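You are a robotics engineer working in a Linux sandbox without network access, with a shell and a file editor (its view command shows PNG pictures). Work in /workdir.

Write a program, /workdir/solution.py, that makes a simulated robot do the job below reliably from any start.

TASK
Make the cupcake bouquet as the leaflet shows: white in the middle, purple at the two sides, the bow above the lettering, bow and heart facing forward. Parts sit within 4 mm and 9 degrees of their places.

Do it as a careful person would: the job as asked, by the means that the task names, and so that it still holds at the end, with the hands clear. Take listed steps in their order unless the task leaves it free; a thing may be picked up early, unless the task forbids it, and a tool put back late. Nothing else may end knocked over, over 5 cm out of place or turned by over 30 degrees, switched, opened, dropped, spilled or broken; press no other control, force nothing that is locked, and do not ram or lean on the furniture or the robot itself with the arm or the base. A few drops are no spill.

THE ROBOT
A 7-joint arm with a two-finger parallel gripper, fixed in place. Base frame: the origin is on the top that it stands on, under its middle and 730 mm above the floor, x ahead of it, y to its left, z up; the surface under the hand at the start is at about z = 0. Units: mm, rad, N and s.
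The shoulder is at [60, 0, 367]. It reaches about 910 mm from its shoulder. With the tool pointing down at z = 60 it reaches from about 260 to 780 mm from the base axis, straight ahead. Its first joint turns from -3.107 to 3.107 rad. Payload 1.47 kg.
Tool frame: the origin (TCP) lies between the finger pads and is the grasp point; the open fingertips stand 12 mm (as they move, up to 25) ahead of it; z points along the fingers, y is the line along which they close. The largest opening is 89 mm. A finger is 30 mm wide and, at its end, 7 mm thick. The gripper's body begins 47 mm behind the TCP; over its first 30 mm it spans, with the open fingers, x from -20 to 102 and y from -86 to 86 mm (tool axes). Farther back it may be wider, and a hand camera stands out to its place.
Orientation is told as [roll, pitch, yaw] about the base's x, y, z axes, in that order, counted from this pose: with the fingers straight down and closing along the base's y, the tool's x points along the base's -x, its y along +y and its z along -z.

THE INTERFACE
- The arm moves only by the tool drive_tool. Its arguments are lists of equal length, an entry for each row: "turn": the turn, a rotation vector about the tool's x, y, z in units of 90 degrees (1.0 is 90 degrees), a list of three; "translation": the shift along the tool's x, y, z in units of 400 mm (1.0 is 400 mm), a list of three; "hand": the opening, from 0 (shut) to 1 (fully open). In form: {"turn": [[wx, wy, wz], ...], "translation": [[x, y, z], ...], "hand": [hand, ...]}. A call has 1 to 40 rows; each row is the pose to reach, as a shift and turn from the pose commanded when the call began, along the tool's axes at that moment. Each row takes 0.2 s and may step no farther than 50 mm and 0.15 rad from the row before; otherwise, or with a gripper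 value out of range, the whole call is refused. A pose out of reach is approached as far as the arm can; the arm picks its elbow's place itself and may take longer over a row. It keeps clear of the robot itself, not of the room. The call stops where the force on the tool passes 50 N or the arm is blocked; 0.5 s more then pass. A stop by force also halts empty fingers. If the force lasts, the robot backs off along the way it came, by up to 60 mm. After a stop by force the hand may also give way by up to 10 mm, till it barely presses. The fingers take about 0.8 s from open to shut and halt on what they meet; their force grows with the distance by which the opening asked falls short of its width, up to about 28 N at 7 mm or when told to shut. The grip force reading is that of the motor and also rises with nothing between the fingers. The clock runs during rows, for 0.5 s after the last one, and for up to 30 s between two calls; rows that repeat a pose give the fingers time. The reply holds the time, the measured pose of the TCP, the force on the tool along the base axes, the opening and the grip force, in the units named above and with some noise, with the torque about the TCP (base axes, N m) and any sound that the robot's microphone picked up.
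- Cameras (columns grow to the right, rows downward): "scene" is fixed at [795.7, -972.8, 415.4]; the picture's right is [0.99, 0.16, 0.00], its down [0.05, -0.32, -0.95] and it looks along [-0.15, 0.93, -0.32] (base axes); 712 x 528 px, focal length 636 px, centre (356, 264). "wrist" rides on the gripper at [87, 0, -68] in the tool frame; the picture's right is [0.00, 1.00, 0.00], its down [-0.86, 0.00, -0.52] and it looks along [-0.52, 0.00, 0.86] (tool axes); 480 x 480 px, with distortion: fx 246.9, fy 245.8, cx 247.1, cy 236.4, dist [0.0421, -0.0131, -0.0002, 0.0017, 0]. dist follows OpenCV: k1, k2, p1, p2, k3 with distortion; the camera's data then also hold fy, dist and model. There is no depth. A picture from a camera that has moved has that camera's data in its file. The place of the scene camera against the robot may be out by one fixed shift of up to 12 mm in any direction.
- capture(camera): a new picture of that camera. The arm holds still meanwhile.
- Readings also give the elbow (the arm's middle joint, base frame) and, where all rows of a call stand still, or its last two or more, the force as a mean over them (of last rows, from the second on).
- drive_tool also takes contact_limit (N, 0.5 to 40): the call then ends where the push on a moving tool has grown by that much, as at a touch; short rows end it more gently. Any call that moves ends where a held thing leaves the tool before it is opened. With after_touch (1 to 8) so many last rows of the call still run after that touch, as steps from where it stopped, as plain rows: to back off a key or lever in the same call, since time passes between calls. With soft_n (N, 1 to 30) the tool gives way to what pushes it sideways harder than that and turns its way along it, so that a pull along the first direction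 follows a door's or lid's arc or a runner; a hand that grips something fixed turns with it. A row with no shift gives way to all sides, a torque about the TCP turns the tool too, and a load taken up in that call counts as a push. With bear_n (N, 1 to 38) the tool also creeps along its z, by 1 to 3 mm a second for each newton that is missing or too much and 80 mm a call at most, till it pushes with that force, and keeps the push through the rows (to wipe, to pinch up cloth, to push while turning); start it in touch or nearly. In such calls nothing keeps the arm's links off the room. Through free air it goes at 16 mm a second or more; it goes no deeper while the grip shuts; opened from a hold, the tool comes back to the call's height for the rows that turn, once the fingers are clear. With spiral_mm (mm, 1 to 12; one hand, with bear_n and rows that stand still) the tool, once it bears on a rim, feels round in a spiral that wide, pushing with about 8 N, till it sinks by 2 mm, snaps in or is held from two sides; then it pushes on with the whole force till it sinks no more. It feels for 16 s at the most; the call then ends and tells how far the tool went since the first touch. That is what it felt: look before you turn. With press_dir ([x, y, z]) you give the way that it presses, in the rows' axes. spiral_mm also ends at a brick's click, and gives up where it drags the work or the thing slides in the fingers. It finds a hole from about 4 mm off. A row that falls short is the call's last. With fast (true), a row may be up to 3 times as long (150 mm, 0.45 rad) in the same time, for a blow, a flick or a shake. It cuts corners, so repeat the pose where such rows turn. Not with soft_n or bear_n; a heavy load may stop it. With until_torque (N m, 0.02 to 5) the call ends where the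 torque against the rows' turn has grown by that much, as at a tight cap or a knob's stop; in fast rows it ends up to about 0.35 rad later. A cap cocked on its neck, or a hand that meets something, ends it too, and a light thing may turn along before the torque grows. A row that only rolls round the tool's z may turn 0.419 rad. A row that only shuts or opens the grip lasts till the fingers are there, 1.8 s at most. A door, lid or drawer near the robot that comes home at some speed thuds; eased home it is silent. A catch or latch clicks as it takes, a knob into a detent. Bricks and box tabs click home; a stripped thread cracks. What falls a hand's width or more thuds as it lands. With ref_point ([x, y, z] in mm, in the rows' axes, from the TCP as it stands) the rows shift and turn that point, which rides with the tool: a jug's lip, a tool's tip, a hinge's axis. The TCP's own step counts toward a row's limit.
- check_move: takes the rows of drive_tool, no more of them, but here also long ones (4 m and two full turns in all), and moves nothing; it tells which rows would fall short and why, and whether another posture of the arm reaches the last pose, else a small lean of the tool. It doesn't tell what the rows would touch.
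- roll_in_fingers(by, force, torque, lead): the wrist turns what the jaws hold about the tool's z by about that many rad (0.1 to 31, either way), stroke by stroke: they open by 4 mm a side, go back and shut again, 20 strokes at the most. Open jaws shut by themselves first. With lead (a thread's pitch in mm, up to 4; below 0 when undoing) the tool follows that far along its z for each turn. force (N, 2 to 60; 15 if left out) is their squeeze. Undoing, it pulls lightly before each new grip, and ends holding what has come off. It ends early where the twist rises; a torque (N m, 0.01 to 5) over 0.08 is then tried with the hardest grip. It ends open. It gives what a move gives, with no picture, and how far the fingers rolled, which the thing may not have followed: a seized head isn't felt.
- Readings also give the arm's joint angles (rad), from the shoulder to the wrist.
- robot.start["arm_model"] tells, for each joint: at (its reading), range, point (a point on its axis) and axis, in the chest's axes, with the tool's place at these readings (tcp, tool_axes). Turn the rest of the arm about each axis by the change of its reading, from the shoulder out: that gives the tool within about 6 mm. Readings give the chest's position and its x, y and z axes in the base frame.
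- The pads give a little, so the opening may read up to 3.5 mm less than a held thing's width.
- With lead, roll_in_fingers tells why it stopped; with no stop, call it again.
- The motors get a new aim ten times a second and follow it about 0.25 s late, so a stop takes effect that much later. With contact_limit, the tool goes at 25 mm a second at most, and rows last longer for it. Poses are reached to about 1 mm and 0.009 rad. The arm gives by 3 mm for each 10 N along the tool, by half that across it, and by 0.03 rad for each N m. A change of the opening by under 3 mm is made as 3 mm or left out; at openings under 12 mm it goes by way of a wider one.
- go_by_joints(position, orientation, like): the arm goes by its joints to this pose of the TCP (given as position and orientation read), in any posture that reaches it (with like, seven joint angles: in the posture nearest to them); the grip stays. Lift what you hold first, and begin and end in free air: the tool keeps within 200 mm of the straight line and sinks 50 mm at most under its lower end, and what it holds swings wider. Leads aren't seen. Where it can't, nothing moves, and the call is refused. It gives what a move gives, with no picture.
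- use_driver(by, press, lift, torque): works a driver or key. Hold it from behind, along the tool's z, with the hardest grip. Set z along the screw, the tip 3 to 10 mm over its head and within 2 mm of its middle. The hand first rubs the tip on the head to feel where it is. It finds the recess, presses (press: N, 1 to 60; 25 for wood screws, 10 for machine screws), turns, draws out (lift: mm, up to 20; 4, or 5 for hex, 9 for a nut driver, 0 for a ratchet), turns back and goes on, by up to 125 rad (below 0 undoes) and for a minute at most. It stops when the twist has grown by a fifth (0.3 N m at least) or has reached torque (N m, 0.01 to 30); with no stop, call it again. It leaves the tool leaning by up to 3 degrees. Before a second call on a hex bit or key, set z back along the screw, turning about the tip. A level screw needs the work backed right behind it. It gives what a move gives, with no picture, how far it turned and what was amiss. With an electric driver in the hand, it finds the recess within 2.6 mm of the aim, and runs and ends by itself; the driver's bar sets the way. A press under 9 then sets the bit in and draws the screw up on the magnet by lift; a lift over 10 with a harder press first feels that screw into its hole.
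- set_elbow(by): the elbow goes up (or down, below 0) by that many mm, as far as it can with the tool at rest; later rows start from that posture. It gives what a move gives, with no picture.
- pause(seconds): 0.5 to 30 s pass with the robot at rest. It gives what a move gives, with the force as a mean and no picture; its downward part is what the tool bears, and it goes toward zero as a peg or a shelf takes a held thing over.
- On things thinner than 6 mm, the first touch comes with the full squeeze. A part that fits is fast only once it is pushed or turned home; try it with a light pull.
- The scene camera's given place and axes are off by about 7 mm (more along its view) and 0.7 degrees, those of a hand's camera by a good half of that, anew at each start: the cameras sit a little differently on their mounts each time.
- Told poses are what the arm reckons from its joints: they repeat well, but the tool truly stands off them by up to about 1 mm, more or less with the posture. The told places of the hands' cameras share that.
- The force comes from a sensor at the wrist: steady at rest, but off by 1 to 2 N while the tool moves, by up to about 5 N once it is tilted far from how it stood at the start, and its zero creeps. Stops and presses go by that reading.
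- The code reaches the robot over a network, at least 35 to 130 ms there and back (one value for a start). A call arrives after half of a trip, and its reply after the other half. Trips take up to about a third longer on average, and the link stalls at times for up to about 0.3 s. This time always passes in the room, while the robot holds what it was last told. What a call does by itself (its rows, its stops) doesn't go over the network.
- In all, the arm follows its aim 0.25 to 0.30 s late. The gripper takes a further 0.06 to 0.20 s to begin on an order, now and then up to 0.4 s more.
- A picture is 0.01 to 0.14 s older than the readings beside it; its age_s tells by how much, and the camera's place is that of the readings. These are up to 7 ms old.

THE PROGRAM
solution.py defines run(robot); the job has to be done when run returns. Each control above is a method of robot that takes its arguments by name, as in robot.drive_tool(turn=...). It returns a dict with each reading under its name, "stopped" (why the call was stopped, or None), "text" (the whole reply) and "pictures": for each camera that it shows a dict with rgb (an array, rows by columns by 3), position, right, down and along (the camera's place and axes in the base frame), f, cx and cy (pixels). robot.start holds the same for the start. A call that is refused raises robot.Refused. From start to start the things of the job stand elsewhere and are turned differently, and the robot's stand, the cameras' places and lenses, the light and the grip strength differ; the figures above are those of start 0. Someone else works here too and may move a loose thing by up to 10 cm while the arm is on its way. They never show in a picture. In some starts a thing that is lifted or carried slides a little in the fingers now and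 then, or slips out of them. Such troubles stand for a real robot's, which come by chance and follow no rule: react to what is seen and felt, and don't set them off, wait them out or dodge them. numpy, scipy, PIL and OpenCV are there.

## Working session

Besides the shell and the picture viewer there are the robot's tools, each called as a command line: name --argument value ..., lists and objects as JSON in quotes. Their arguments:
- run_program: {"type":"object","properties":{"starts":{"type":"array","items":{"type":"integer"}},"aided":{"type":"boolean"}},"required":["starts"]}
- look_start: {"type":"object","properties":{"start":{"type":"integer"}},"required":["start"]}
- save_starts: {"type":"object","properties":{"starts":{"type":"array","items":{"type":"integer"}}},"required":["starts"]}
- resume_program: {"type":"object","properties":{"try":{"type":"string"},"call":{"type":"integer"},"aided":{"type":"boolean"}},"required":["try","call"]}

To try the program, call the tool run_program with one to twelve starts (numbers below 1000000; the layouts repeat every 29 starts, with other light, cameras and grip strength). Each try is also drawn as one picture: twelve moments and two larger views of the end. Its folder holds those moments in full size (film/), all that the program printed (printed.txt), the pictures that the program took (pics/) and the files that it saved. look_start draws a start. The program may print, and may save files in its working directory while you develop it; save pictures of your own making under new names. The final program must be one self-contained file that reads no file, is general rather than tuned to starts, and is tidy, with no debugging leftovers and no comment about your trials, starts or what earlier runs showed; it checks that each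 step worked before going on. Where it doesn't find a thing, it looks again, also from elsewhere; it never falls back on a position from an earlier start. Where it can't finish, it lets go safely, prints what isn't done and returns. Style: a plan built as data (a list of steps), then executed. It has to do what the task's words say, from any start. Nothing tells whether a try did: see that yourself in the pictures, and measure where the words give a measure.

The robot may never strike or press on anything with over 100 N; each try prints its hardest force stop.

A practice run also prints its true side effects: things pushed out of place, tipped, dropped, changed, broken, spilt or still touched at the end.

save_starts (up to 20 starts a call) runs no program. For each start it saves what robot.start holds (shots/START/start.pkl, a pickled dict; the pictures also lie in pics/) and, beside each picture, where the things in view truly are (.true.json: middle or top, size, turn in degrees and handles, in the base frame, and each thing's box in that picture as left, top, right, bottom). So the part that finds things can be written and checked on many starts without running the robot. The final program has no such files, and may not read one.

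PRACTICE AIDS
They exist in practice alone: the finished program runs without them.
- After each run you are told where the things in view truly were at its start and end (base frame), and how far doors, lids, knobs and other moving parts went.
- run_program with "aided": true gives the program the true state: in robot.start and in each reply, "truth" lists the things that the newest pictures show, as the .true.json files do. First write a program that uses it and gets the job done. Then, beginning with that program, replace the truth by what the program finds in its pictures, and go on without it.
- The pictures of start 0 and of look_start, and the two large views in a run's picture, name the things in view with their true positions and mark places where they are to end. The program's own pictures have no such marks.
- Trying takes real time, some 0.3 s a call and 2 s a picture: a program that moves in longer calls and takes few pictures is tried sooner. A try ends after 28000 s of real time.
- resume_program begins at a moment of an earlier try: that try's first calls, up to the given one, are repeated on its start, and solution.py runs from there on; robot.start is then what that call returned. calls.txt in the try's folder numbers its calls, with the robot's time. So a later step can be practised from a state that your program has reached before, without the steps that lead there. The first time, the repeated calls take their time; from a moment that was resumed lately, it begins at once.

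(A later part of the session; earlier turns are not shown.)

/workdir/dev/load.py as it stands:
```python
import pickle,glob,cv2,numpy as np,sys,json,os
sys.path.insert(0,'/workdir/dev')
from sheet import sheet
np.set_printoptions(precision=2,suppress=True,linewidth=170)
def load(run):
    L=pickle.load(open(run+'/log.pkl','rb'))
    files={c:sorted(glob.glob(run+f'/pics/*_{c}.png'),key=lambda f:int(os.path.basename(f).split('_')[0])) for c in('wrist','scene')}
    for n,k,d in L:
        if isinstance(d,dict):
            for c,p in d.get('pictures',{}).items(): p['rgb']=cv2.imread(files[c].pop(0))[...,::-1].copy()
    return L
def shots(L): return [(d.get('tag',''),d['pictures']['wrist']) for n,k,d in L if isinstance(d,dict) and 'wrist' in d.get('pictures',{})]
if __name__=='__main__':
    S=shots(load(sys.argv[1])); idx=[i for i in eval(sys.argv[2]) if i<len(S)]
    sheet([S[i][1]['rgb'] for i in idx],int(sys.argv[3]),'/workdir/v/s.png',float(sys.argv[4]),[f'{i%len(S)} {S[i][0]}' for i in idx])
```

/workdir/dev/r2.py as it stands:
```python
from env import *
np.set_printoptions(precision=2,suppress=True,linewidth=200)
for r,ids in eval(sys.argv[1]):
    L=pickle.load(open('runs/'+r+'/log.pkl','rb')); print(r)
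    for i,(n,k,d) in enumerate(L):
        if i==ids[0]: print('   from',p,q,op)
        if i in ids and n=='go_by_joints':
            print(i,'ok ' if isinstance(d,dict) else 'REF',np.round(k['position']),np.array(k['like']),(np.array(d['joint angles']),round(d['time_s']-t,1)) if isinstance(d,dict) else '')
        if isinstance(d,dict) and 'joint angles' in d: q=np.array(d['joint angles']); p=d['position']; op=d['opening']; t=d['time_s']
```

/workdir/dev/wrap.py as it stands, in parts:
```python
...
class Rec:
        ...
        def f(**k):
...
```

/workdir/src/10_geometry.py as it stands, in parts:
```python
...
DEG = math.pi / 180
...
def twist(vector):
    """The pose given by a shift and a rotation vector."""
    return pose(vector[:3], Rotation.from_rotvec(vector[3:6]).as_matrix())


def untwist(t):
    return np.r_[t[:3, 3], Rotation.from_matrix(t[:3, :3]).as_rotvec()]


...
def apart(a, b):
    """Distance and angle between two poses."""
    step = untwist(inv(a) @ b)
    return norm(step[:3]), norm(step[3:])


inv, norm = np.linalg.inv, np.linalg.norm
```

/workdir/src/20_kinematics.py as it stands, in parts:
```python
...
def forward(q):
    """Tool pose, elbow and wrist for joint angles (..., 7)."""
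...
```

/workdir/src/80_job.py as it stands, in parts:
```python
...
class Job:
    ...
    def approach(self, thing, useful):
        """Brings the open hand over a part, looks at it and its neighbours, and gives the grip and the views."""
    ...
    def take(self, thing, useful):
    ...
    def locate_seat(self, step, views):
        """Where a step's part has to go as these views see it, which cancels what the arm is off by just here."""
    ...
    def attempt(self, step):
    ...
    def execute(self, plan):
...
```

```bash
cd /workdir && cat > dev/log.sh <<'E'
#!/bin/sh
# compact log of one run from a pattern on
awk "/$2/{f=1} f" runs/$1/dev.txt | sed -e 's/the force on the tool changed by as much as was asked; the commanded pose now lies on the row.s line, as far along as the tool got/TOUCH/' -e 's/execute.attempt.//' | grep -v "measure_held.*-> V\|locate_seat.*-> T\|update \[\|approach.*-> \[\|take.*-> None\|attempt.*-> None\|^ *\[<pot" | cut -c1-${4:-170} | head -${3:-60}
E
chmod +x dev/log.sh; dev/log.sh 032_start13 begin 45; echo; dev/log.sh 032_start2 begin 45; echo; dev/log.sh 032_start20 begin 50; grep -h "gauge\|tug" runs/032_start3/dev.txt
```

```text
c32 p15 begin [] -> None (22.2s)
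   grip cost 1.1 w 12 open 28 lean -15 [-0.41  0.95  0.06  1.04  0.08  0.9  -0.43]
c35 p16 sight [<heart [ 784.5 -255.2  128. ] t0.0> [V]] -> 0.93 (0.1s)
c38 p17 sight [<heart [ 784.7 -255.3  127.9] t0.1> [V V]] -> 0.82 (0.2s)
   held 0.62 12.2 21.4 [-1.32 -0.37  4.95] [0. 0. 0.] NOTE
   held 0.64 12.2 22.1 [-0.19 -0.09  0.75] [0. 0. 0.] 
   gauge 0.912949424393504 0.2864788975654116
   gauged 0.658777945374269 [ 0.76  0.48 -0.06  0.24 -0.26  0.03]
c48 p20 gauge_pick [] -> None (0.1s)
   held 0.53 12.2 21.6 [ 0.09 -0.06 -0.36] [ 0. -0.  0.] 
   pot 0.85 [-0.02 -0.05  0.32 -0.02  0.02 -0.04]
   held 0.54 12.2 22.2 [ 0.08 -0.11 -0.33] [ 0. -0.  0.] 
   pot 0.87 [-0.02  0.01  0.34 -0.03  0.03 -0.04]
   held 0.48 12.2 22.1 [ 0.06  0.02 -0.23] [-0.  0. -0.] 
56 STOP insert/is_caught/slide stopped in row 3: TOUCH None [1.0, 0.0, -0.3]
   tug 0.4890984099152149 True
c59 p23 insert [heart@back] -> None (0.3s)
   seat heart back 1 score 0.81 tilt 1.7 1.7 [0.01 0.91 0.39] 
c60 p24 check_seat [heart@back [V]] -> None (0.0s)
   grip cost 0.8 w 14 open 30 lean -0 [-0.4   1.02  0.05  0.95 -0.03  1.18 -0.36]
c63 p25 sight [<bow [ 709.8 -255.    86. ] t0.0> [V]] -> 0.84 (0.2s)
c66 p26 sight [<bow [ 709.9 -255.1   86. ] t0.0> [V V]] -> 0.74 (0.2s)
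   held 0.77 14.1 21.8 [ 0.01 -0.35  0.25] [-0.  0. -0.] 
   held 0.76 14.1 22.0 [ 0.01 -0.33  0.23] [-0.  0. -0.] 
   gauge 0.8866132297424419 0.8594366926962348
   gauged 0.7672869032298458 [ 1.12  0.22  0.06 -0.16 -0.78  0.06]
c75 p29 gauge_pick [] -> None (0.1s)
   held 0.70 14.1 21.6 [0.01 0.13 0.33] [-0. -0. -0.] 
   pot 0.67 [-0.52 -0.39  0.15  0.03 -0.01  0.05]
   held 0.81 14.1 22.2 [0.01 0.1  0.3 ] [ 0. -0.  0.] 
   pot 0.59 [-0.22 -0.41  0.04  0.04 -0.01  0.06]
   held 0.46 14.1 21.7 [0.02 0.07 0.34] [ 0. -0.  0.] 
83 STOP insert/is_caught/slide stopped in row 4: TOUCH None [0.1, -0.2, 0.8]
   tug 0.6349229624793011 True
c86 p32 insert [bow@front] -> None (0.3s)
   seat bow front 1 score 0.81 tilt 2.0 2.0 [-0.61 -3.38  0.8 ] 
c87 p33 check_seat [bow@front [V]] -> None (0.0s)
c93 p36 inspect_pot [] -> [V V V] (0.6s)
   seat heart back 3 score 0.67 tilt 0.1 0.2 [-0.01 -0.04  0.08] 
c93 p36 check_seat [heart@back [V V V]] -> None (0.1s)
   seat bow front 3 score 0.68 tilt 1.5 1.5 [-0.21 -2.33  0.26] 
c93 p36 check_seat [bow@front [V V V]] -> None (0.1s)
c93 p36 review [] -> None (0.8s)
real 153 cpu 26 calls 95 pics 37

c33 p15 begin [] -> None (28.5s)
   grip cost 5.0 w 12 open 28 lean -45 [-0.72  1.05  0.39  1.25  0.24  0.19 -0.76]
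c36 p16 sight [<heart [ 843.9 -350.3  128. ] t0.0> [V]] -> 0.90 (0.1s)
c39 p17 sight [<heart [ 844.1 -350.4  127.9] t0.0> [V V]] -> 0.91 (0.2s)
   held 0.43 12.1 24.9 [ 4.88 -0.13 -4.86] [ 0.  0. -0.] NOTE
   held 0.45 12.1 24.6 [ 0.19 -0.24 -0.17] [ 0.  0. -0.] 
   gauge 0.0 -28.64788975654116
c52 p20 gauge_pick [] -> None (0.1s)
53 REFUSED insert/hover_over/go_to_work/go/travel/<genexpr>/swing it found no way there; nothing moved [ 607. -392.  257.] [-0.01  0.6  -0.58  1.76 -0.78  0.51  1.99]
   held 0.41 12.1 24.6 [ 0.56  0.04 -0.53] [-0.  0.  0.] 
   pot 0.87 [-0.41  0.56  0.15 -0.   -0.01  0.06]
   held 0.43 12.1 24.8 [ 0.26 -0.04 -0.24] [-0.  0. -0.] 
   pot 0.88 [-0.43  0.58  0.11  0.03 -0.01  0.06]
64 STOP insert/lower_into/slide stopped in row 13: TOUCH None [1.9, 1.9, 2.6]
   held 0.43 12.1 24.6 [ 0.52 -0.05 -0.49] [-0.  0. -0.] 
   held 0.43 12.1 24.5 [ 0.23 -0.06 -0.22] [ 0.  0. -0.] 
   pot 0.86 [-0.6   0.53  0.1   0.03  0.    0.08]
69 STOP insert/slide stopped in row 3: TOUCH None [1.4, 1.9, 2.6]
70 STOP insert/lower_into/slide stopped in row 4: TOUCH None [1.6, 2.1, 1.9]
   held 0.42 12.1 25.8 [ 0.43  0.02 -0.41] [-0.  0.  0.] 
73 STOP insert/lower_into/slide stopped in row 14: TOUCH None [2.1, 1.8, 2.7]
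   held 0.44 12.1 24.9 [ 0.17 -0.17 -0.15] [ 0.  0. -0.] 
   held 0.44 12.1 25.2 [ 0.17 -0.09 -0.15] [-0.  0. -0.] 
   pot 0.86 [-0.39  0.43  0.06  0.02 -0.02  0.08]
78 STOP insert/slide stopped in row 3: TOUCH None [1.6, 2.6, 2.2]
79 STOP insert/lower_into/slide stopped in row 15: TOUCH None [1.8, 2.2, 2.5]
   held 0.43 12.1 24.6 [ 0.45 -0.1  -0.43] [-0.  0. -0.] 
   held 0.42 12.1 25.0 [ 0.57 -0.01 -0.55] [-0.  0. -0.] 
   pot 0.87 [-0.63  0.55  0.1   0.03  0.    0.1 ]
84 STOP insert/slide stopped in row 3: TOUCH None [1.4, 1.6, 1.7]
85 STOP insert/lower_into/slide stopped in row 14: TOUCH None [0.9, 1.4, 2.6]
   held 0.43 12.1 25.0 [ 0.55 -0.05 -0.52] [-0.  0. -0.] 
   held 0.42 12.1 25.3 [ 0.57  0.04 -0.55] [-0.  0.  0.] 
   pot 0.87 [-0.51  0.56  0.06  0.03 -0.    0.1 ]
90 STOP insert/slide stopped in row 3: TOUCH None [1.9, 1.5, 2.2]
91 STOP insert/lower_into/slide stopped in row 15: TOUCH None [1.8, 1.2, 2.7]
   held 0.44 12.1 25.1 [ 0.53 -0.05 -0.51] [-0.  0. -0.] 
c94 p32 insert [heart@back] RAISED Trouble('the heart did not go in')
c94 p32 attempt [heart@back] RAISED Trouble('the heart did not go in')
96 REFUSED gauge_pick/hover_over/go_to_work/go/travel/<genexpr>/swing it found no way there; nothing moved [ 662. -281.  198.] [-0.31  0.79 -0.51  1.65 -1.47 -0.66  1.29]
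99 REFUSED gauge_pick/hover_over/go_to_work/go/travel/<genexpr>/swing it found no way there; nothing moved [ 633. -267.  258.] [-0.39  0.56 -0.39  1.76 -1.71 -0.59  1.43]
101 REFUSED gauge_pick/hover_over/go_to_work/go/travel/<genexpr>/swing it found no way there; nothing moved [ 598. -250.  328.] [-0.14  0.41 -0.69  1.82 -1.87 -0.69  1.62
102 REFUSED gauge_pick/hover_over/go_to_work/go/travel/<genexpr>/swing it found no way there; nothing moved [601. -22. 677.] [-0.64 -0.2   0.19  1.93 -1.47 -0.66  1.29]
c102 p32 gauge_pick [] RAISED NoWay('the arm has no clear way')
c102 p32 attempt [heart@back] RAISED NoWay('the arm has no clear way')

c32 p15 begin [] -> None (12.5s)
   grip cost 4.1 w 12 open 28 lean -45 [-0.73  1.04  0.38  1.23  0.45  0.28 -1.03]
c35 p16 sight [<heart [ 835.4 -353.9  128. ] t0.0> [V]] -> 0.90 (0.2s)
c38 p17 sight [<heart [ 835.8 -354.   127.9] t0.0> [V V]] -> 0.93 (0.2s)
   held 0.52 12.0 21.9 [ 0.29  0.16 -0.26] [-0.  0.  0.] 
   held 0.52 12.0 21.4 [ 0.33  0.12 -0.3 ] [-0.  0.  0.] 
   gauge 0.0 -28.64788975654116
c48 p20 gauge_pick [] -> None (0.1s)
   held 0.47 12.0 21.9 [-4.88  0.16  4.88] [-0. -0.  0.] NOTE
   pot 0.0 [-0.  0. -0. -0.  0. -0.]
c50 p21 locate_seat [heart@back [V]] RAISED Lost('the pot is not where it was')
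c50 p21 insert [heart@back] RAISED Lost('the pot is not where it was')
c50 p21 attempt [heart@back] RAISED Lost('the pot is not where it was')
c63 p27 find_missing [pot [ 397.07 -417.72   79.79]] -> None (1.1s)
c69 p30 inspect_pot [] -> [V V V] (2.2s)
73 REFUSED gauge_pick/hover_over/go_to_work/go/travel/<genexpr>/swing it found no way there; nothing moved [ 646. -302.  212.] [-0.52  0.79 -0.33  1.52 -1.72 -0.7   1.36]
75 REFUSED gauge_pick/hover_over/go_to_work/go/travel/<genexpr>/swing it found no way there; nothing moved [ 618. -287.  272.] [-0.38  0.63 -0.52  1.65 -1.76 -0.78  1.43]
77 REFUSED gauge_pick/hover_over/go_to_work/go/travel/<genexpr>/swing it found no way there; nothing moved [586. -33. 624.] [-0.68 -0.2   0.19  1.93 -1.72 -0.7   1.36]
78 REFUSED gauge_pick/hover_over/go_to_work/go/travel/<genexpr>/swing it found no way there; nothing moved [586. -33. 624.] [-0.68 -0.2   0.19  1.93 -1.72 -0.7   1.36]
c78 p30 gauge_pick [] RAISED NoWay('the arm has no clear way')
c78 p30 attempt [heart@back] RAISED NoWay('the arm has no clear way')
   held 0.25 12.0 22.1 [ 5.66 -0.   -5.67] [ 0. -0. -0.] NOTE
   gauge 0.0 -28.64788975654116
c84 p32 gauge_pick [] -> None (0.1s)
c86 p33 measure_held [] RAISED Lost('the heart is not where it was')
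c86 p33 insert [heart@back] RAISED Lost('the heart is not where it was')
c86 p33 attempt [heart@back] RAISED Lost('the heart is not where it was')
   on pot NOTE heart 0.3517093127678289 [ 34.28  79.18 247.63] [-0.08  0.02  1.  ]
c93 p36 find_missing [heart [ 436.32 -456.49  265.23]] -> None (10.5s)
   grip cost 2.0 w 14 open 30 lean -30 [-0.56  0.91  0.04  1.34  0.52  0.49 -0.96]
c97 p37 sight [<bow [ 760.6 -353.6   86. ] t0.0> [V]] -> 0.92 (0.1s)
c100 p38 sight [<bow [ 761.  -354.    85.9] t0.0> [V V]] -> 0.87 (0.2s)
   held 0.82 14.0 22.1 [-0.36 -0.14  0.7 ] [ 0.  0. -0.] 
   held 0.76 14.0 21.8 [-0.31 -0.01  0.58] [-0.  0.  0.] 
   gauge 0.0 -28.64788975654116
c109 p41 gauge_pick [] -> None (0.1s)
   held 0.84 14.0 21.8 [-0.23  0.21  0.45] [0. 0. 0.] 
   pot 0.82 [-0.11  0.75  0.1   0.02  0.    0.19]
   held 0.81 14.0 22.1 [-0.27  0.05  0.53] [-0.  0.  0.] 
   pot 0.84 [-0.07  0.78  0.08  0.02  0.01  0.2 ]
   held 0.82 14.0 21.9 [-0.29  0.19  0.56] [ 0.  0. -0.] 
117 STOP insert/is_caught/slide stopped in row 4: TOUCH None [0.5, -0.4, 1.1]
   tug 0.11279298313382746 True
c120 p44 insert [bow@front] -> None (0.3s)
   seat bow front 1 score 0.91 tilt 4.0 4.0 [ 0.43 -2.23  1.21] 
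c121 p45 check_seat [bow@front [V]] -> None (0.0s)
   grip cost 0.7 w 12 open 28 lean -0 [-0.93  0.3  -0.04  1.67  0.07  1.1  -0.63]
c125 p46 sight [<heart [ 401.7 -467.5  247.6] t4.6> [V]] RAISED Lost('the heart is not where it was')
c125 p46 approach [<heart [ 401.7 -467.5  247.6] t4.6> [[[12 0 117 [13 6] [15 0]] A A] [[50 1.57 122 [10 4] [53 42]] A A]]] RAISED Lost('the heart is not where it was')
c125 p46 take [<heart [ 401.7 -467.5  247.6] t4.6> [[[12 0 117 [13 6] [15 0]] A A] [[50 1.57 122 [10 4] [53 42]] A A]]] RAISED Lost('the heart is not where it was')
   gauge 0.0 -28.64788975654116
c48 p20 gauge_pick [] -> None (0.1s)
   tug 1.4877271067636668 True
   gauge 0.0 -28.64788975654116
c75 p29 gauge_pick [] -> None (0.1s)
   tug 0.43899246981165163 True
```

```bash
cd /workdir && python dev/r2.py "[('032_start2',list(range(44,60))+list(range(95,125))),('032_start20',range(70,86))]"
```

```text
032_start2
   from [835.5, -349.7, 133.2] [-0.57  1.38  0.31  0.75  0.19  0.33 -0.69] 12.1
46 ok  [ 826. -365.  237.] [-0.54  1.08  0.13  1.07 -0.29  0.12 -0.13] (array([-0.53,  1.08,  0.12,  1.08, -0.27,  0.11, -0.15]), 1.4)
47 ok  [ 806. -344.  281.] [-0.49  0.91 -0.05  1.3  -0.76 -0.11  0.39] (array([-0.48,  0.9 , -0.05,  1.31, -0.72, -0.12,  0.35]), 1.4)
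48 ok  [ 747. -305.  284.] [-0.44  0.73 -0.22  1.53 -1.24 -0.35  0.91] (array([-0.47,  0.72, -0.16,  1.56, -1.18, -0.33,  0.81]), 1.3)
49 ok  [ 633. -267.  258.] [-0.39  0.56 -0.39  1.76 -1.71 -0.59  1.43] (array([-0.38,  0.56, -0.4 ,  1.76, -1.71, -0.59,  1.43]), 1.4)
50 ok  [ 662. -281.  198.] [-0.31  0.79 -0.51  1.65 -1.47 -0.66  1.29] (array([-0.33,  0.79, -0.48,  1.65, -1.49, -0.65,  1.3 ]), 1.0)
53 REF [ 607. -392.  257.] [-0.01  0.6  -0.58  1.76 -0.78  0.51  1.99] 
54 ok  [ 633. -266.  258.] [-0.35  0.57 -0.44  1.76 -1.7  -0.61  1.43] (array([-0.35,  0.57, -0.45,  1.76, -1.69, -0.61,  1.42]), 1.3)
55 ok  [ 665. -365.  310.] [-0.19  0.51 -0.5   1.77 -1.31 -0.    1.74] (array([-0.2 ,  0.51, -0.49,  1.77, -1.3 , -0.  ,  1.74]), 1.5)
56 ok  [ 596. -401.  331.] [-0.02  0.45 -0.56  1.77 -0.91  0.6   2.06] (array([-0.02,  0.45, -0.57,  1.77, -0.9 ,  0.6 ,  2.05]), 1.4)
57 ok  [ 485. -329.  313.] [ 0.14  0.39 -0.62  1.78 -0.52  1.21  2.37] (array([ 0.14,  0.39, -0.62,  1.77, -0.52,  1.21,  2.37]), 1.5)
58 ok  [ 387. -163.  323.] [ 0.31  0.33 -0.68  1.78 -0.13  1.81  2.68] (array([ 0.31,  0.33, -0.68,  1.78, -0.13,  1.81,  2.69]), 1.4)
59 ok  [ 387. -163.  263.] [ 0.31  0.41 -0.68  1.87 -0.08  1.66  2.68] (array([ 0.29,  0.41, -0.66,  1.87, -0.08,  1.66,  2.69]), 1.0)
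95 ok  [ 609. -388.  257.] [ 0.    0.6  -0.59  1.77 -0.78  0.5   2.  ] (array([ 0.02,  0.61, -0.61,  1.77, -0.76,  0.5 ,  1.99]), 2.1)
96 REF [ 662. -281.  198.] [-0.31  0.79 -0.51  1.65 -1.47 -0.66  1.29] 
97 ok  [ 608. -389.  317.] [-0.    0.49 -0.57  1.73 -0.74  0.61  1.89] (array([ 0.02,  0.5 , -0.6 ,  1.74, -0.71,  0.6 ,  1.87]), 1.1)
98 ok  [ 673. -366.  309.] [-0.2   0.53 -0.48  1.75 -1.23  0.01  1.66] (array([-0.18,  0.53, -0.49,  1.75, -1.21,  0.  ,  1.64]), 1.5)
99 REF [ 633. -267.  258.] [-0.39  0.56 -0.39  1.76 -1.71 -0.59  1.43] 
100 ok  [ 605. -238.  677.] [-0.33 -0.2  -0.19  1.93 -1.21  0.    1.64] (array([-0.35, -0.2 , -0.16,  1.93, -1.19,  0.  ,  1.63]), 2.5)
101 REF [ 598. -250.  328.] [-0.14  0.41 -0.69  1.82 -1.87 -0.69  1.62] 
102 REF [601. -22. 677.] [-0.64 -0.2   0.19  1.93 -1.47 -0.66  1.29] 
103 REF [ 697. -284.  198.] [-0.44  0.86 -0.32  1.4  -1.75 -0.56  1.56] 
104 REF [ 664. -269.  258.] [-0.41  0.65 -0.34  1.57 -1.85 -0.58  1.62] 
105 ok  [ 660. -253.  523.] [-0.29  0.13 -0.36  1.8  -1.58 -0.34  1.7 ] (array([-0.31,  0.13, -0.34,  1.81, -1.55, -0.34,  1.67]), 1.5)
106 ok  [ 626. -252.  328.] [-0.23  0.47 -0.55  1.67 -1.96 -0.67  1.76] (array([-0.22,  0.47, -0.57,  1.68, -1.95, -0.68,  1.74]), 2.0)
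107 ok  [ 697. -284.  198.] [-0.44  0.86 -0.32  1.4  -1.75 -0.56  1.56] (array([-0.42,  0.87, -0.35,  1.4 , -1.74, -0.58,  1.57]), 1.2)
110 ok  [ 370. -165.  263.] [-1.31 -0.12  0.15  2.78 -1.72 -0.75  0.7 ] (array([-1.25, -0.13,  0.09,  2.78, -1.74, -0.74,  0.72]), 2.5)
032_start20
   from [400.8, -401.3, 292.2] [-0.86  0.26  0.04  1.8  -0.13  1.14  2.13] 12.0
70 ok  [ 467. -513.  306.] [-0.78  0.4  -0.05  1.73 -0.53  0.68  1.94] (array([-0.8 ,  0.39, -0.02,  1.73, -0.55,  0.68,  1.95]), 1.7)
71 ok  [ 572. -526.  321.] [-0.69  0.53 -0.14  1.66 -0.93  0.22  1.75] (array([-0.72,  0.53, -0.12,  1.66, -0.96,  0.23,  1.76]), 1.3)
72 ok  [ 655. -438.  288.] [-0.6   0.66 -0.24  1.59 -1.33 -0.24  1.55] (array([-0.6 ,  0.66, -0.25,  1.6 , -1.31, -0.24,  1.54]), 1.6)
73 REF [ 646. -302.  212.] [-0.52  0.79 -0.33  1.52 -1.72 -0.7   1.36] 
74 ok  [ 625. -417.  348.] [-0.89  0.43  0.14  1.82 -1.14 -0.09  1.23] (array([-0.88,  0.42,  0.13,  1.83, -1.09, -0.1 ,  1.17]), 1.3)
75 REF [ 618. -287.  272.] [-0.38  0.63 -0.52  1.65 -1.76 -0.78  1.43] 
76 ok  [ 584. -281.  692.] [-0.84 -0.2   0.19  1.93 -1.09 -0.1   1.17] (array([-0.8 , -0.2 ,  0.14,  1.92, -1.13, -0.09,  1.21]), 1.7)
77 REF [586. -33. 624.] [-0.68 -0.2   0.19  1.93 -1.72 -0.7   1.36] 
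78 REF [586. -33. 624.] [-0.68 -0.2   0.19  1.93 -1.72 -0.7   1.36] 
79 ok  [ 617. -354.  619.] [-0.71  0.    0.1   1.87 -0.51  0.02  0.49] (array([-0.68,  0.01,  0.05,  1.87, -0.52,  0.01,  0.5 ]), 1.9)
80 ok  [ 643. -389.  487.] [-0.63  0.21  0.05  1.82  0.12  0.14 -0.24] (array([-0.62,  0.21,  0.04,  1.82,  0.13,  0.13, -0.25]), 1.7)
81 ok  [ 663. -370.  341.] [-0.54  0.42 -0.    1.76  0.74  0.25 -0.97] (array([-0.55,  0.41,  0.01,  1.77,  0.71,  0.24, -0.94]), 1.8)
82 ok  [ 681. -317.  212.] [-0.45  0.62 -0.05  1.71  1.36  0.37 -1.69] (array([-0.46,  0.62, -0.04,  1.72,  1.36,  0.36, -1.68]), 1.6)
85 ok  [ 427. -456.  270.] [-1.02  0.27 -0.04  2.05  1.17  0.71 -1.89] (array([-1.  ,  0.27, -0.06,  2.05,  1.18,  0.72, -1.89]), 1.7)
```

```bash
cd /workdir && cat > dev/r5.py <<'E'
from env import *
np.set_printoptions(precision=2,suppress=True,linewidth=200)
rows=[]
for run in sorted(glob.glob('runs/0[1234]*')):
    try: L=pickle.load(open(run+'/log.pkl','rb'))
    except Exception: continue
    asked=89
    for i,(n,k,d) in enumerate(L):
        if n=='drive_tool': asked=k['hand'][-1]*89
        if n=='go_by_joints' and 'like' in k:
            rows.append((run[5:],i,isinstance(d,str),gf>0.7 and op>asked+.4,q,np.array(k['like']),np.array(d['joint angles']) if isinstance(d,dict) else None))
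        if isinstance(d,dict) and 'joint angles' in d: q=np.array(d['joint angles']); op=d['opening']; gf=d['grip_force']
pickle.dump(rows,open('v/swings.pkl','wb'))
F={}
def feats(a,b):
    path=np.linspace(a,b,21); T=forward(path)[0]; tr=T[:,:3,3]; up=T[:,2,:3]
    ang=lambda u,v: np.degrees(np.arccos(np.clip((u*v).sum(-1),-1,1)))
    st=untwist(inv(T[0])@T[-1]); S=np.array([T[0]@twist(st*s) for s in np.linspace(0,1,21)])
    return dict(tilt_excess=(ang(up,up[0])+ang(up,up[-1])).max()-ang(up[0],up[-1]), tilt_min=np.minimum(ang(up,up[0]),ang(up,up[-1])).max(), tilt_over=ang(up,up[0]).max()-ang(up[0],up[-1]),
      slerp=max(apart(x,y)[1] for x,y in zip(T,S))/DEG, dev=norm(tr-S[:,:3,3],axis=1).max(), sink=tr[[0,-1],2].min()-tr[:,2].min(), zswing=ang(T[0,:3,2],T[-1,:3,2]),
      zdev=ang(T[:,:3,2],S[:,:3,2]).max(), dq5=abs(b-a)[4], dq6=abs(b-a)[5], dq57=abs((b-a)[4]+(b-a)[6]),prod=abs((b-a)[4]*(b-a)[5]))
H=[(r,feats(r[4],r[5])) for r in rows if r[3]]
print(len(H),sum(r[2] for r,f in H),'free refused',sum(r[2] and not r[3] for r in rows))
for k in H[0][1]:
    ok=np.array([f[k] for r,f in H if not r[2]]); bad=np.array([f[k] for r,f in H if r[2]])
    print(k,'ok',np.percentile(ok,[50,90,99,100]),'ref',np.percentile(bad,[0,5,25,50]))
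E
python dev/r5.py
```

```text
444 97 free refused 8
tilt_excess ok [ 0.81  8.57 27.69 34.61] ref [ 0.57  1.06  6.02 10.97]
tilt_min ok [ 7.23 19.27 32.91 42.42] ref [ 4.35  7.47 10.95 17.66]
tilt_over ok [ 0.    3.76 10.97 17.29] ref [0.   0.   0.   0.33]
slerp ok [  2.24  11.13 180.   180.  ] ref [ 0.66  2.78  8.75 11.49]
dev ok [ 10.8   61.98 120.22 154.44] ref [14.89 30.54 64.85 77.85]
sink ok [ 0.    1.17  7.16 18.63] ref [0. 0. 0. 0.]
zswing ok [12.65 34.55 64.62 85.04] ref [ 5.81 17.35 35.51 42.36]
zdev ok [ 1.77  6.24 17.6  39.24] ref [ 0.3   2.52  8.68 11.34]
dq5 ok [0.18 0.55 0.99 1.2 ] ref [0.28 0.59 1.1  1.15]
dq6 ok [0.23 0.7  1.17 1.47] ref [0.46 0.6  0.81 0.95]
dq57 ok [0.39 2.05 4.09 4.1 ] ref [0.02 0.1  0.44 0.78]
prod ok [0.03 0.24 0.52 1.01] ref [0.18 0.36 0.98 1.11]
```

```bash
cd /workdir && cat >> dev/r5.py <<'E'
seen=set()
for r,f in sorted(H,key=lambda x:x[1]['prod']):
    if (r[2] and f['prod']<.95) or (not r[2] and f['prod']>.36) or (not r[2] and f['dev']>80):
        key=(r[2],tuple(r[4].round(1)),tuple(r[5].round(0)))
        if key in seen: continue
        seen.add(key)
        print(r[0],r[1],'REF' if r[2] else 'ok ',r[4],r[5]-r[4],' '.join(f'{f[k]:.0f}' for k in ('tilt_excess','slerp','dev','zswing','zdev')))
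E
python dev/r5.py | tail -n +14
```

```text
029_start13 324 ok  [-1.96 -0.03 -0.15  2.9   0.58  0.43  0.62] [-0.28 -0.17  0.34 -0.97  0.    0.    0.  ] 0 0 95 63 0
029_start2 240 ok  [-1.3   0.1   0.2   2.73  0.44  0.49  0.61] [ 0.49 -0.3  -0.38 -0.8   0.    0.    0.  ] 0 3 87 60 2
029_start4 214 ok  [-0.65  0.04  0.23  2.81  0.16  0.65  0.15] [ 0.1  -0.24 -0.05 -0.88  0.    0.    0.  ] 0 1 89 64 1
017_start11 178 ok  [ 0.56  1.1  -0.1   1.12 -0.24  0.74  1.72] [-0.94 -1.4   0.16  1.68  0.63 -0.02 -1.62] 5 8 119 25 8
029_start13 299 ok  [-0.42  0.14 -0.    2.67  0.14  0.58  0.17] [-0.38 -0.34 -0.18 -0.74  0.41  0.04 -0.67] 1 7 102 67 6
028_start11 172 ok  [ 0.55  1.12 -0.09  1.06 -0.22  0.8   1.66] [-0.11 -1.42 -0.24  1.74 -0.57  0.05 -1.62] 17 12 106 24 12
029_start13 401 ok  [-0.39  1.09  0.05  0.85  0.07  0.96 -0.41] [-0.49 -1.47 -0.09  1.62 -0.25 -0.14  0.97] 4 2 104 19 2
028_start11 406 ok  [ 0.17  1.04  0.09  1.05  0.36  0.66 -0.88] [-0.67 -1.24  0.09  0.88  0.34  0.14 -0.88] 2 5 80 26 5
011_start11 194 ok  [ 0.6   1.11 -0.16  1.11 -0.15  0.76  1.67] [-0.16 -1.4  -0.17  1.7  -0.64  0.09 -1.63] 16 11 105 25 11
029_start4 267 ok  [-1.34  0.06  0.61  2.78 -0.1   0.58  0.03] [ 1.56 -0.27 -0.8  -0.85  0.07  0.83  0.  ] 2 5 83 15 5
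017_start11 44 ok  [ 0.7   0.6  -0.04  1.68 -0.    1.12 -0.09] [-1.1  -0.62 -0.18  0.81  0.4  -0.23 -0.61] 0 5 89 34 5
028_start11 47 ok  [ 0.58  0.57  0.08  1.74 -0.03  1.09  0.11] [-1.28 -0.62  0.05  0.79  0.39 -0.26 -1.  ] 2 6 82 28 6
029_start13 351 ok  [-1.82 -0.02  0.18  2.89 -0.46  0.48 -0.49] [ 1.04 -0.18  0.   -0.96  0.15  0.8   1.12] 8 11 118 31 11
032_start2 102 REF [-0.35 -0.2  -0.16  1.93 -1.19  0.    1.63] [-0.29 -0.    0.35 -0.   -0.28 -0.66 -0.34] 1 1 21 40 0
029_start2 389 ok  [-0.55  1.26  0.23  0.83  0.3   0.35 -0.7 ] [-0.43 -1.91  0.06  1.66  0.29  0.65 -0.33] 0 5 131 19 4
032_start20 73 REF [-0.6   0.66 -0.25  1.6  -1.31 -0.24  1.54] [ 0.08  0.13 -0.09 -0.08 -0.41 -0.46 -0.18] 1 1 15 28 1
017_start20 455 ok  [-1.28  0.11 -0.3   2.7   0.07  0.6  -0.04] [ 0.77  0.16  0.2  -1.06 -0.24  0.85  0.93] 1 5 83 24 4
029_start4 167 ok  [ 1.64  0.81 -0.04  1.19 -0.27  1.26  2.48] [-1.43 -1.01  0.12  1.59  0.97 -0.21 -2.52] 27 26 121 54 26
029_start4 215 ok  [-0.56 -0.21  0.19  1.93  0.16  0.65  0.14] [ 1.63  0.68 -0.22 -0.17 -0.28  0.81  0.55] 4 21 154 53 21
032_start2 99 REF [-0.18  0.53 -0.49  1.75 -1.21  0.    1.64] [-0.2   0.03  0.1   0.01 -0.51 -0.59 -0.22] 1 1 17 31 1
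032_start2 103 REF [-0.35 -0.2  -0.16  1.93 -1.19  0.    1.63] [-0.08  1.06 -0.15 -0.53 -0.56 -0.56 -0.08] 3 5 70 41 5
029_start2 291 ok  [-1.81  0.08 -0.05  2.74  0.2   0.58  0.23] [ 1.28 -0.28  0.24 -0.81 -0.52  0.67  0.33] 0 8 135 34 6
032_start20 77 REF [-0.8  -0.2   0.14  1.92 -1.13 -0.09  1.21] [ 0.12 -0.    0.04  0.01 -0.59 -0.61  0.15] 2 3 31 45 3
017_start20 142 ok  [-0.3   1.14 -0.06  0.93 -0.22  1.15 -1.24] [-0.79 -1.07  0.43  1.54 -0.63 -0.6   1.14] 0 6 76 12 2
032_start2 104 REF [-0.35 -0.2  -0.16  1.93 -1.19  0.    1.63] [-0.05  0.85 -0.18 -0.36 -0.66 -0.58 -0.01] 3 5 57 41 5
010_start20 44 ok  [-0.71  0.91 -0.02  1.19  0.02  1.04 -0.04] [-0.54 -0.77  0.14  1.2   0.72 -0.54  0.2 ] 1 6 34 24 5
028_start20 189 ok  [-0.34  1.13  0.02  0.95 -0.3   1.14 -1.25] [-0.53 -1.07  0.13  1.55 -0.67 -0.62  1.02] 2 5 78 15 4
029_start2 241 ok  [-0.8  -0.2  -0.19  1.92  0.43  0.5   0.62] [ 0.32  0.85  0.18 -0.45 -0.41  1.03  0.48] 0 9 82 85 9
032_start20 75 REF [-0.88  0.42  0.13  1.83 -1.09 -0.1   1.17] [ 0.5   0.21 -0.64 -0.18 -0.67 -0.68  0.25] 5 6 29 28 6
032_start2 101 REF [-0.35 -0.2  -0.16  1.93 -1.19  0.    1.63] [ 0.22  0.6  -0.52 -0.11 -0.68 -0.69 -0.01] 2 5 46 41 5
029_start2 95 ok  [-0.44  0.46 -0.01  1.69  0.1   1.24  0.29] [ 0.03 -0.8   0.13  1.18 -0.79 -0.62 -0.26] 2 4 22 36 2
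029_start13 67 ok  [-0.91  1.06  0.07  1.05 -0.13  1.28 -0.22] [-0.42 -1.21  0.06  1.64  0.96 -0.57  0.19] 2 8 52 39 5
029_start0 200 REF [-0.34 -0.2   0.17  1.94 -2.25 -0.75  0.69] [ 0.16 -0.06 -0.15  0.39  1.01  0.61 -0.86] 9 9 46 27 9
028_start20 332 ok  [-1.84  0.27 -0.13  2.48  0.5   0.6   0.5 ] [ 1.13 -0.14  0.37 -0.58 -1.    0.63 -0.4 ] 3 12 84 39 9
032_start2 95 ok  [ 0.31  0.4  -0.67  1.88 -0.09  1.65  2.71] [-0.31  0.2   0.08 -0.12 -0.69 -1.16 -0.71] 8 8 44 64 5
032_start2 53 REF [-0.33  0.79 -0.48  1.65 -1.49 -0.65  1.3 ] [ 0.32 -0.19 -0.1   0.11  0.71  1.16  0.69] 3 2 55 53 2
032_start2 96 REF [ 0.02  0.61 -0.61  1.77 -0.76  0.5   1.99] [-0.33  0.19  0.1  -0.11 -0.71 -1.16 -0.7 ] 3 3 55 53 2
028_start20 454 REF [-0.49  0.94 -0.04  1.15  0.47  0.63  2.34] [ 0.19 -0.64  0.03  0.79 -1.1   0.81 -2.11] 42 21 65 70 21
029_start0 153 REF [-0.61  0.24 -0.19  2.66 -2.02 -0.63  0.29] [ 0.17 -0.16  0.05  0.    1.52  0.61 -0.03] 9 8 54 36 7
028_start11 430 ok  [0.13 0.87 0.06 1.43 0.61 0.52 1.94] [ 0.38 -1.1   0.08  1.13 -1.2   0.84 -1.64] 28 16 108 70 14
```

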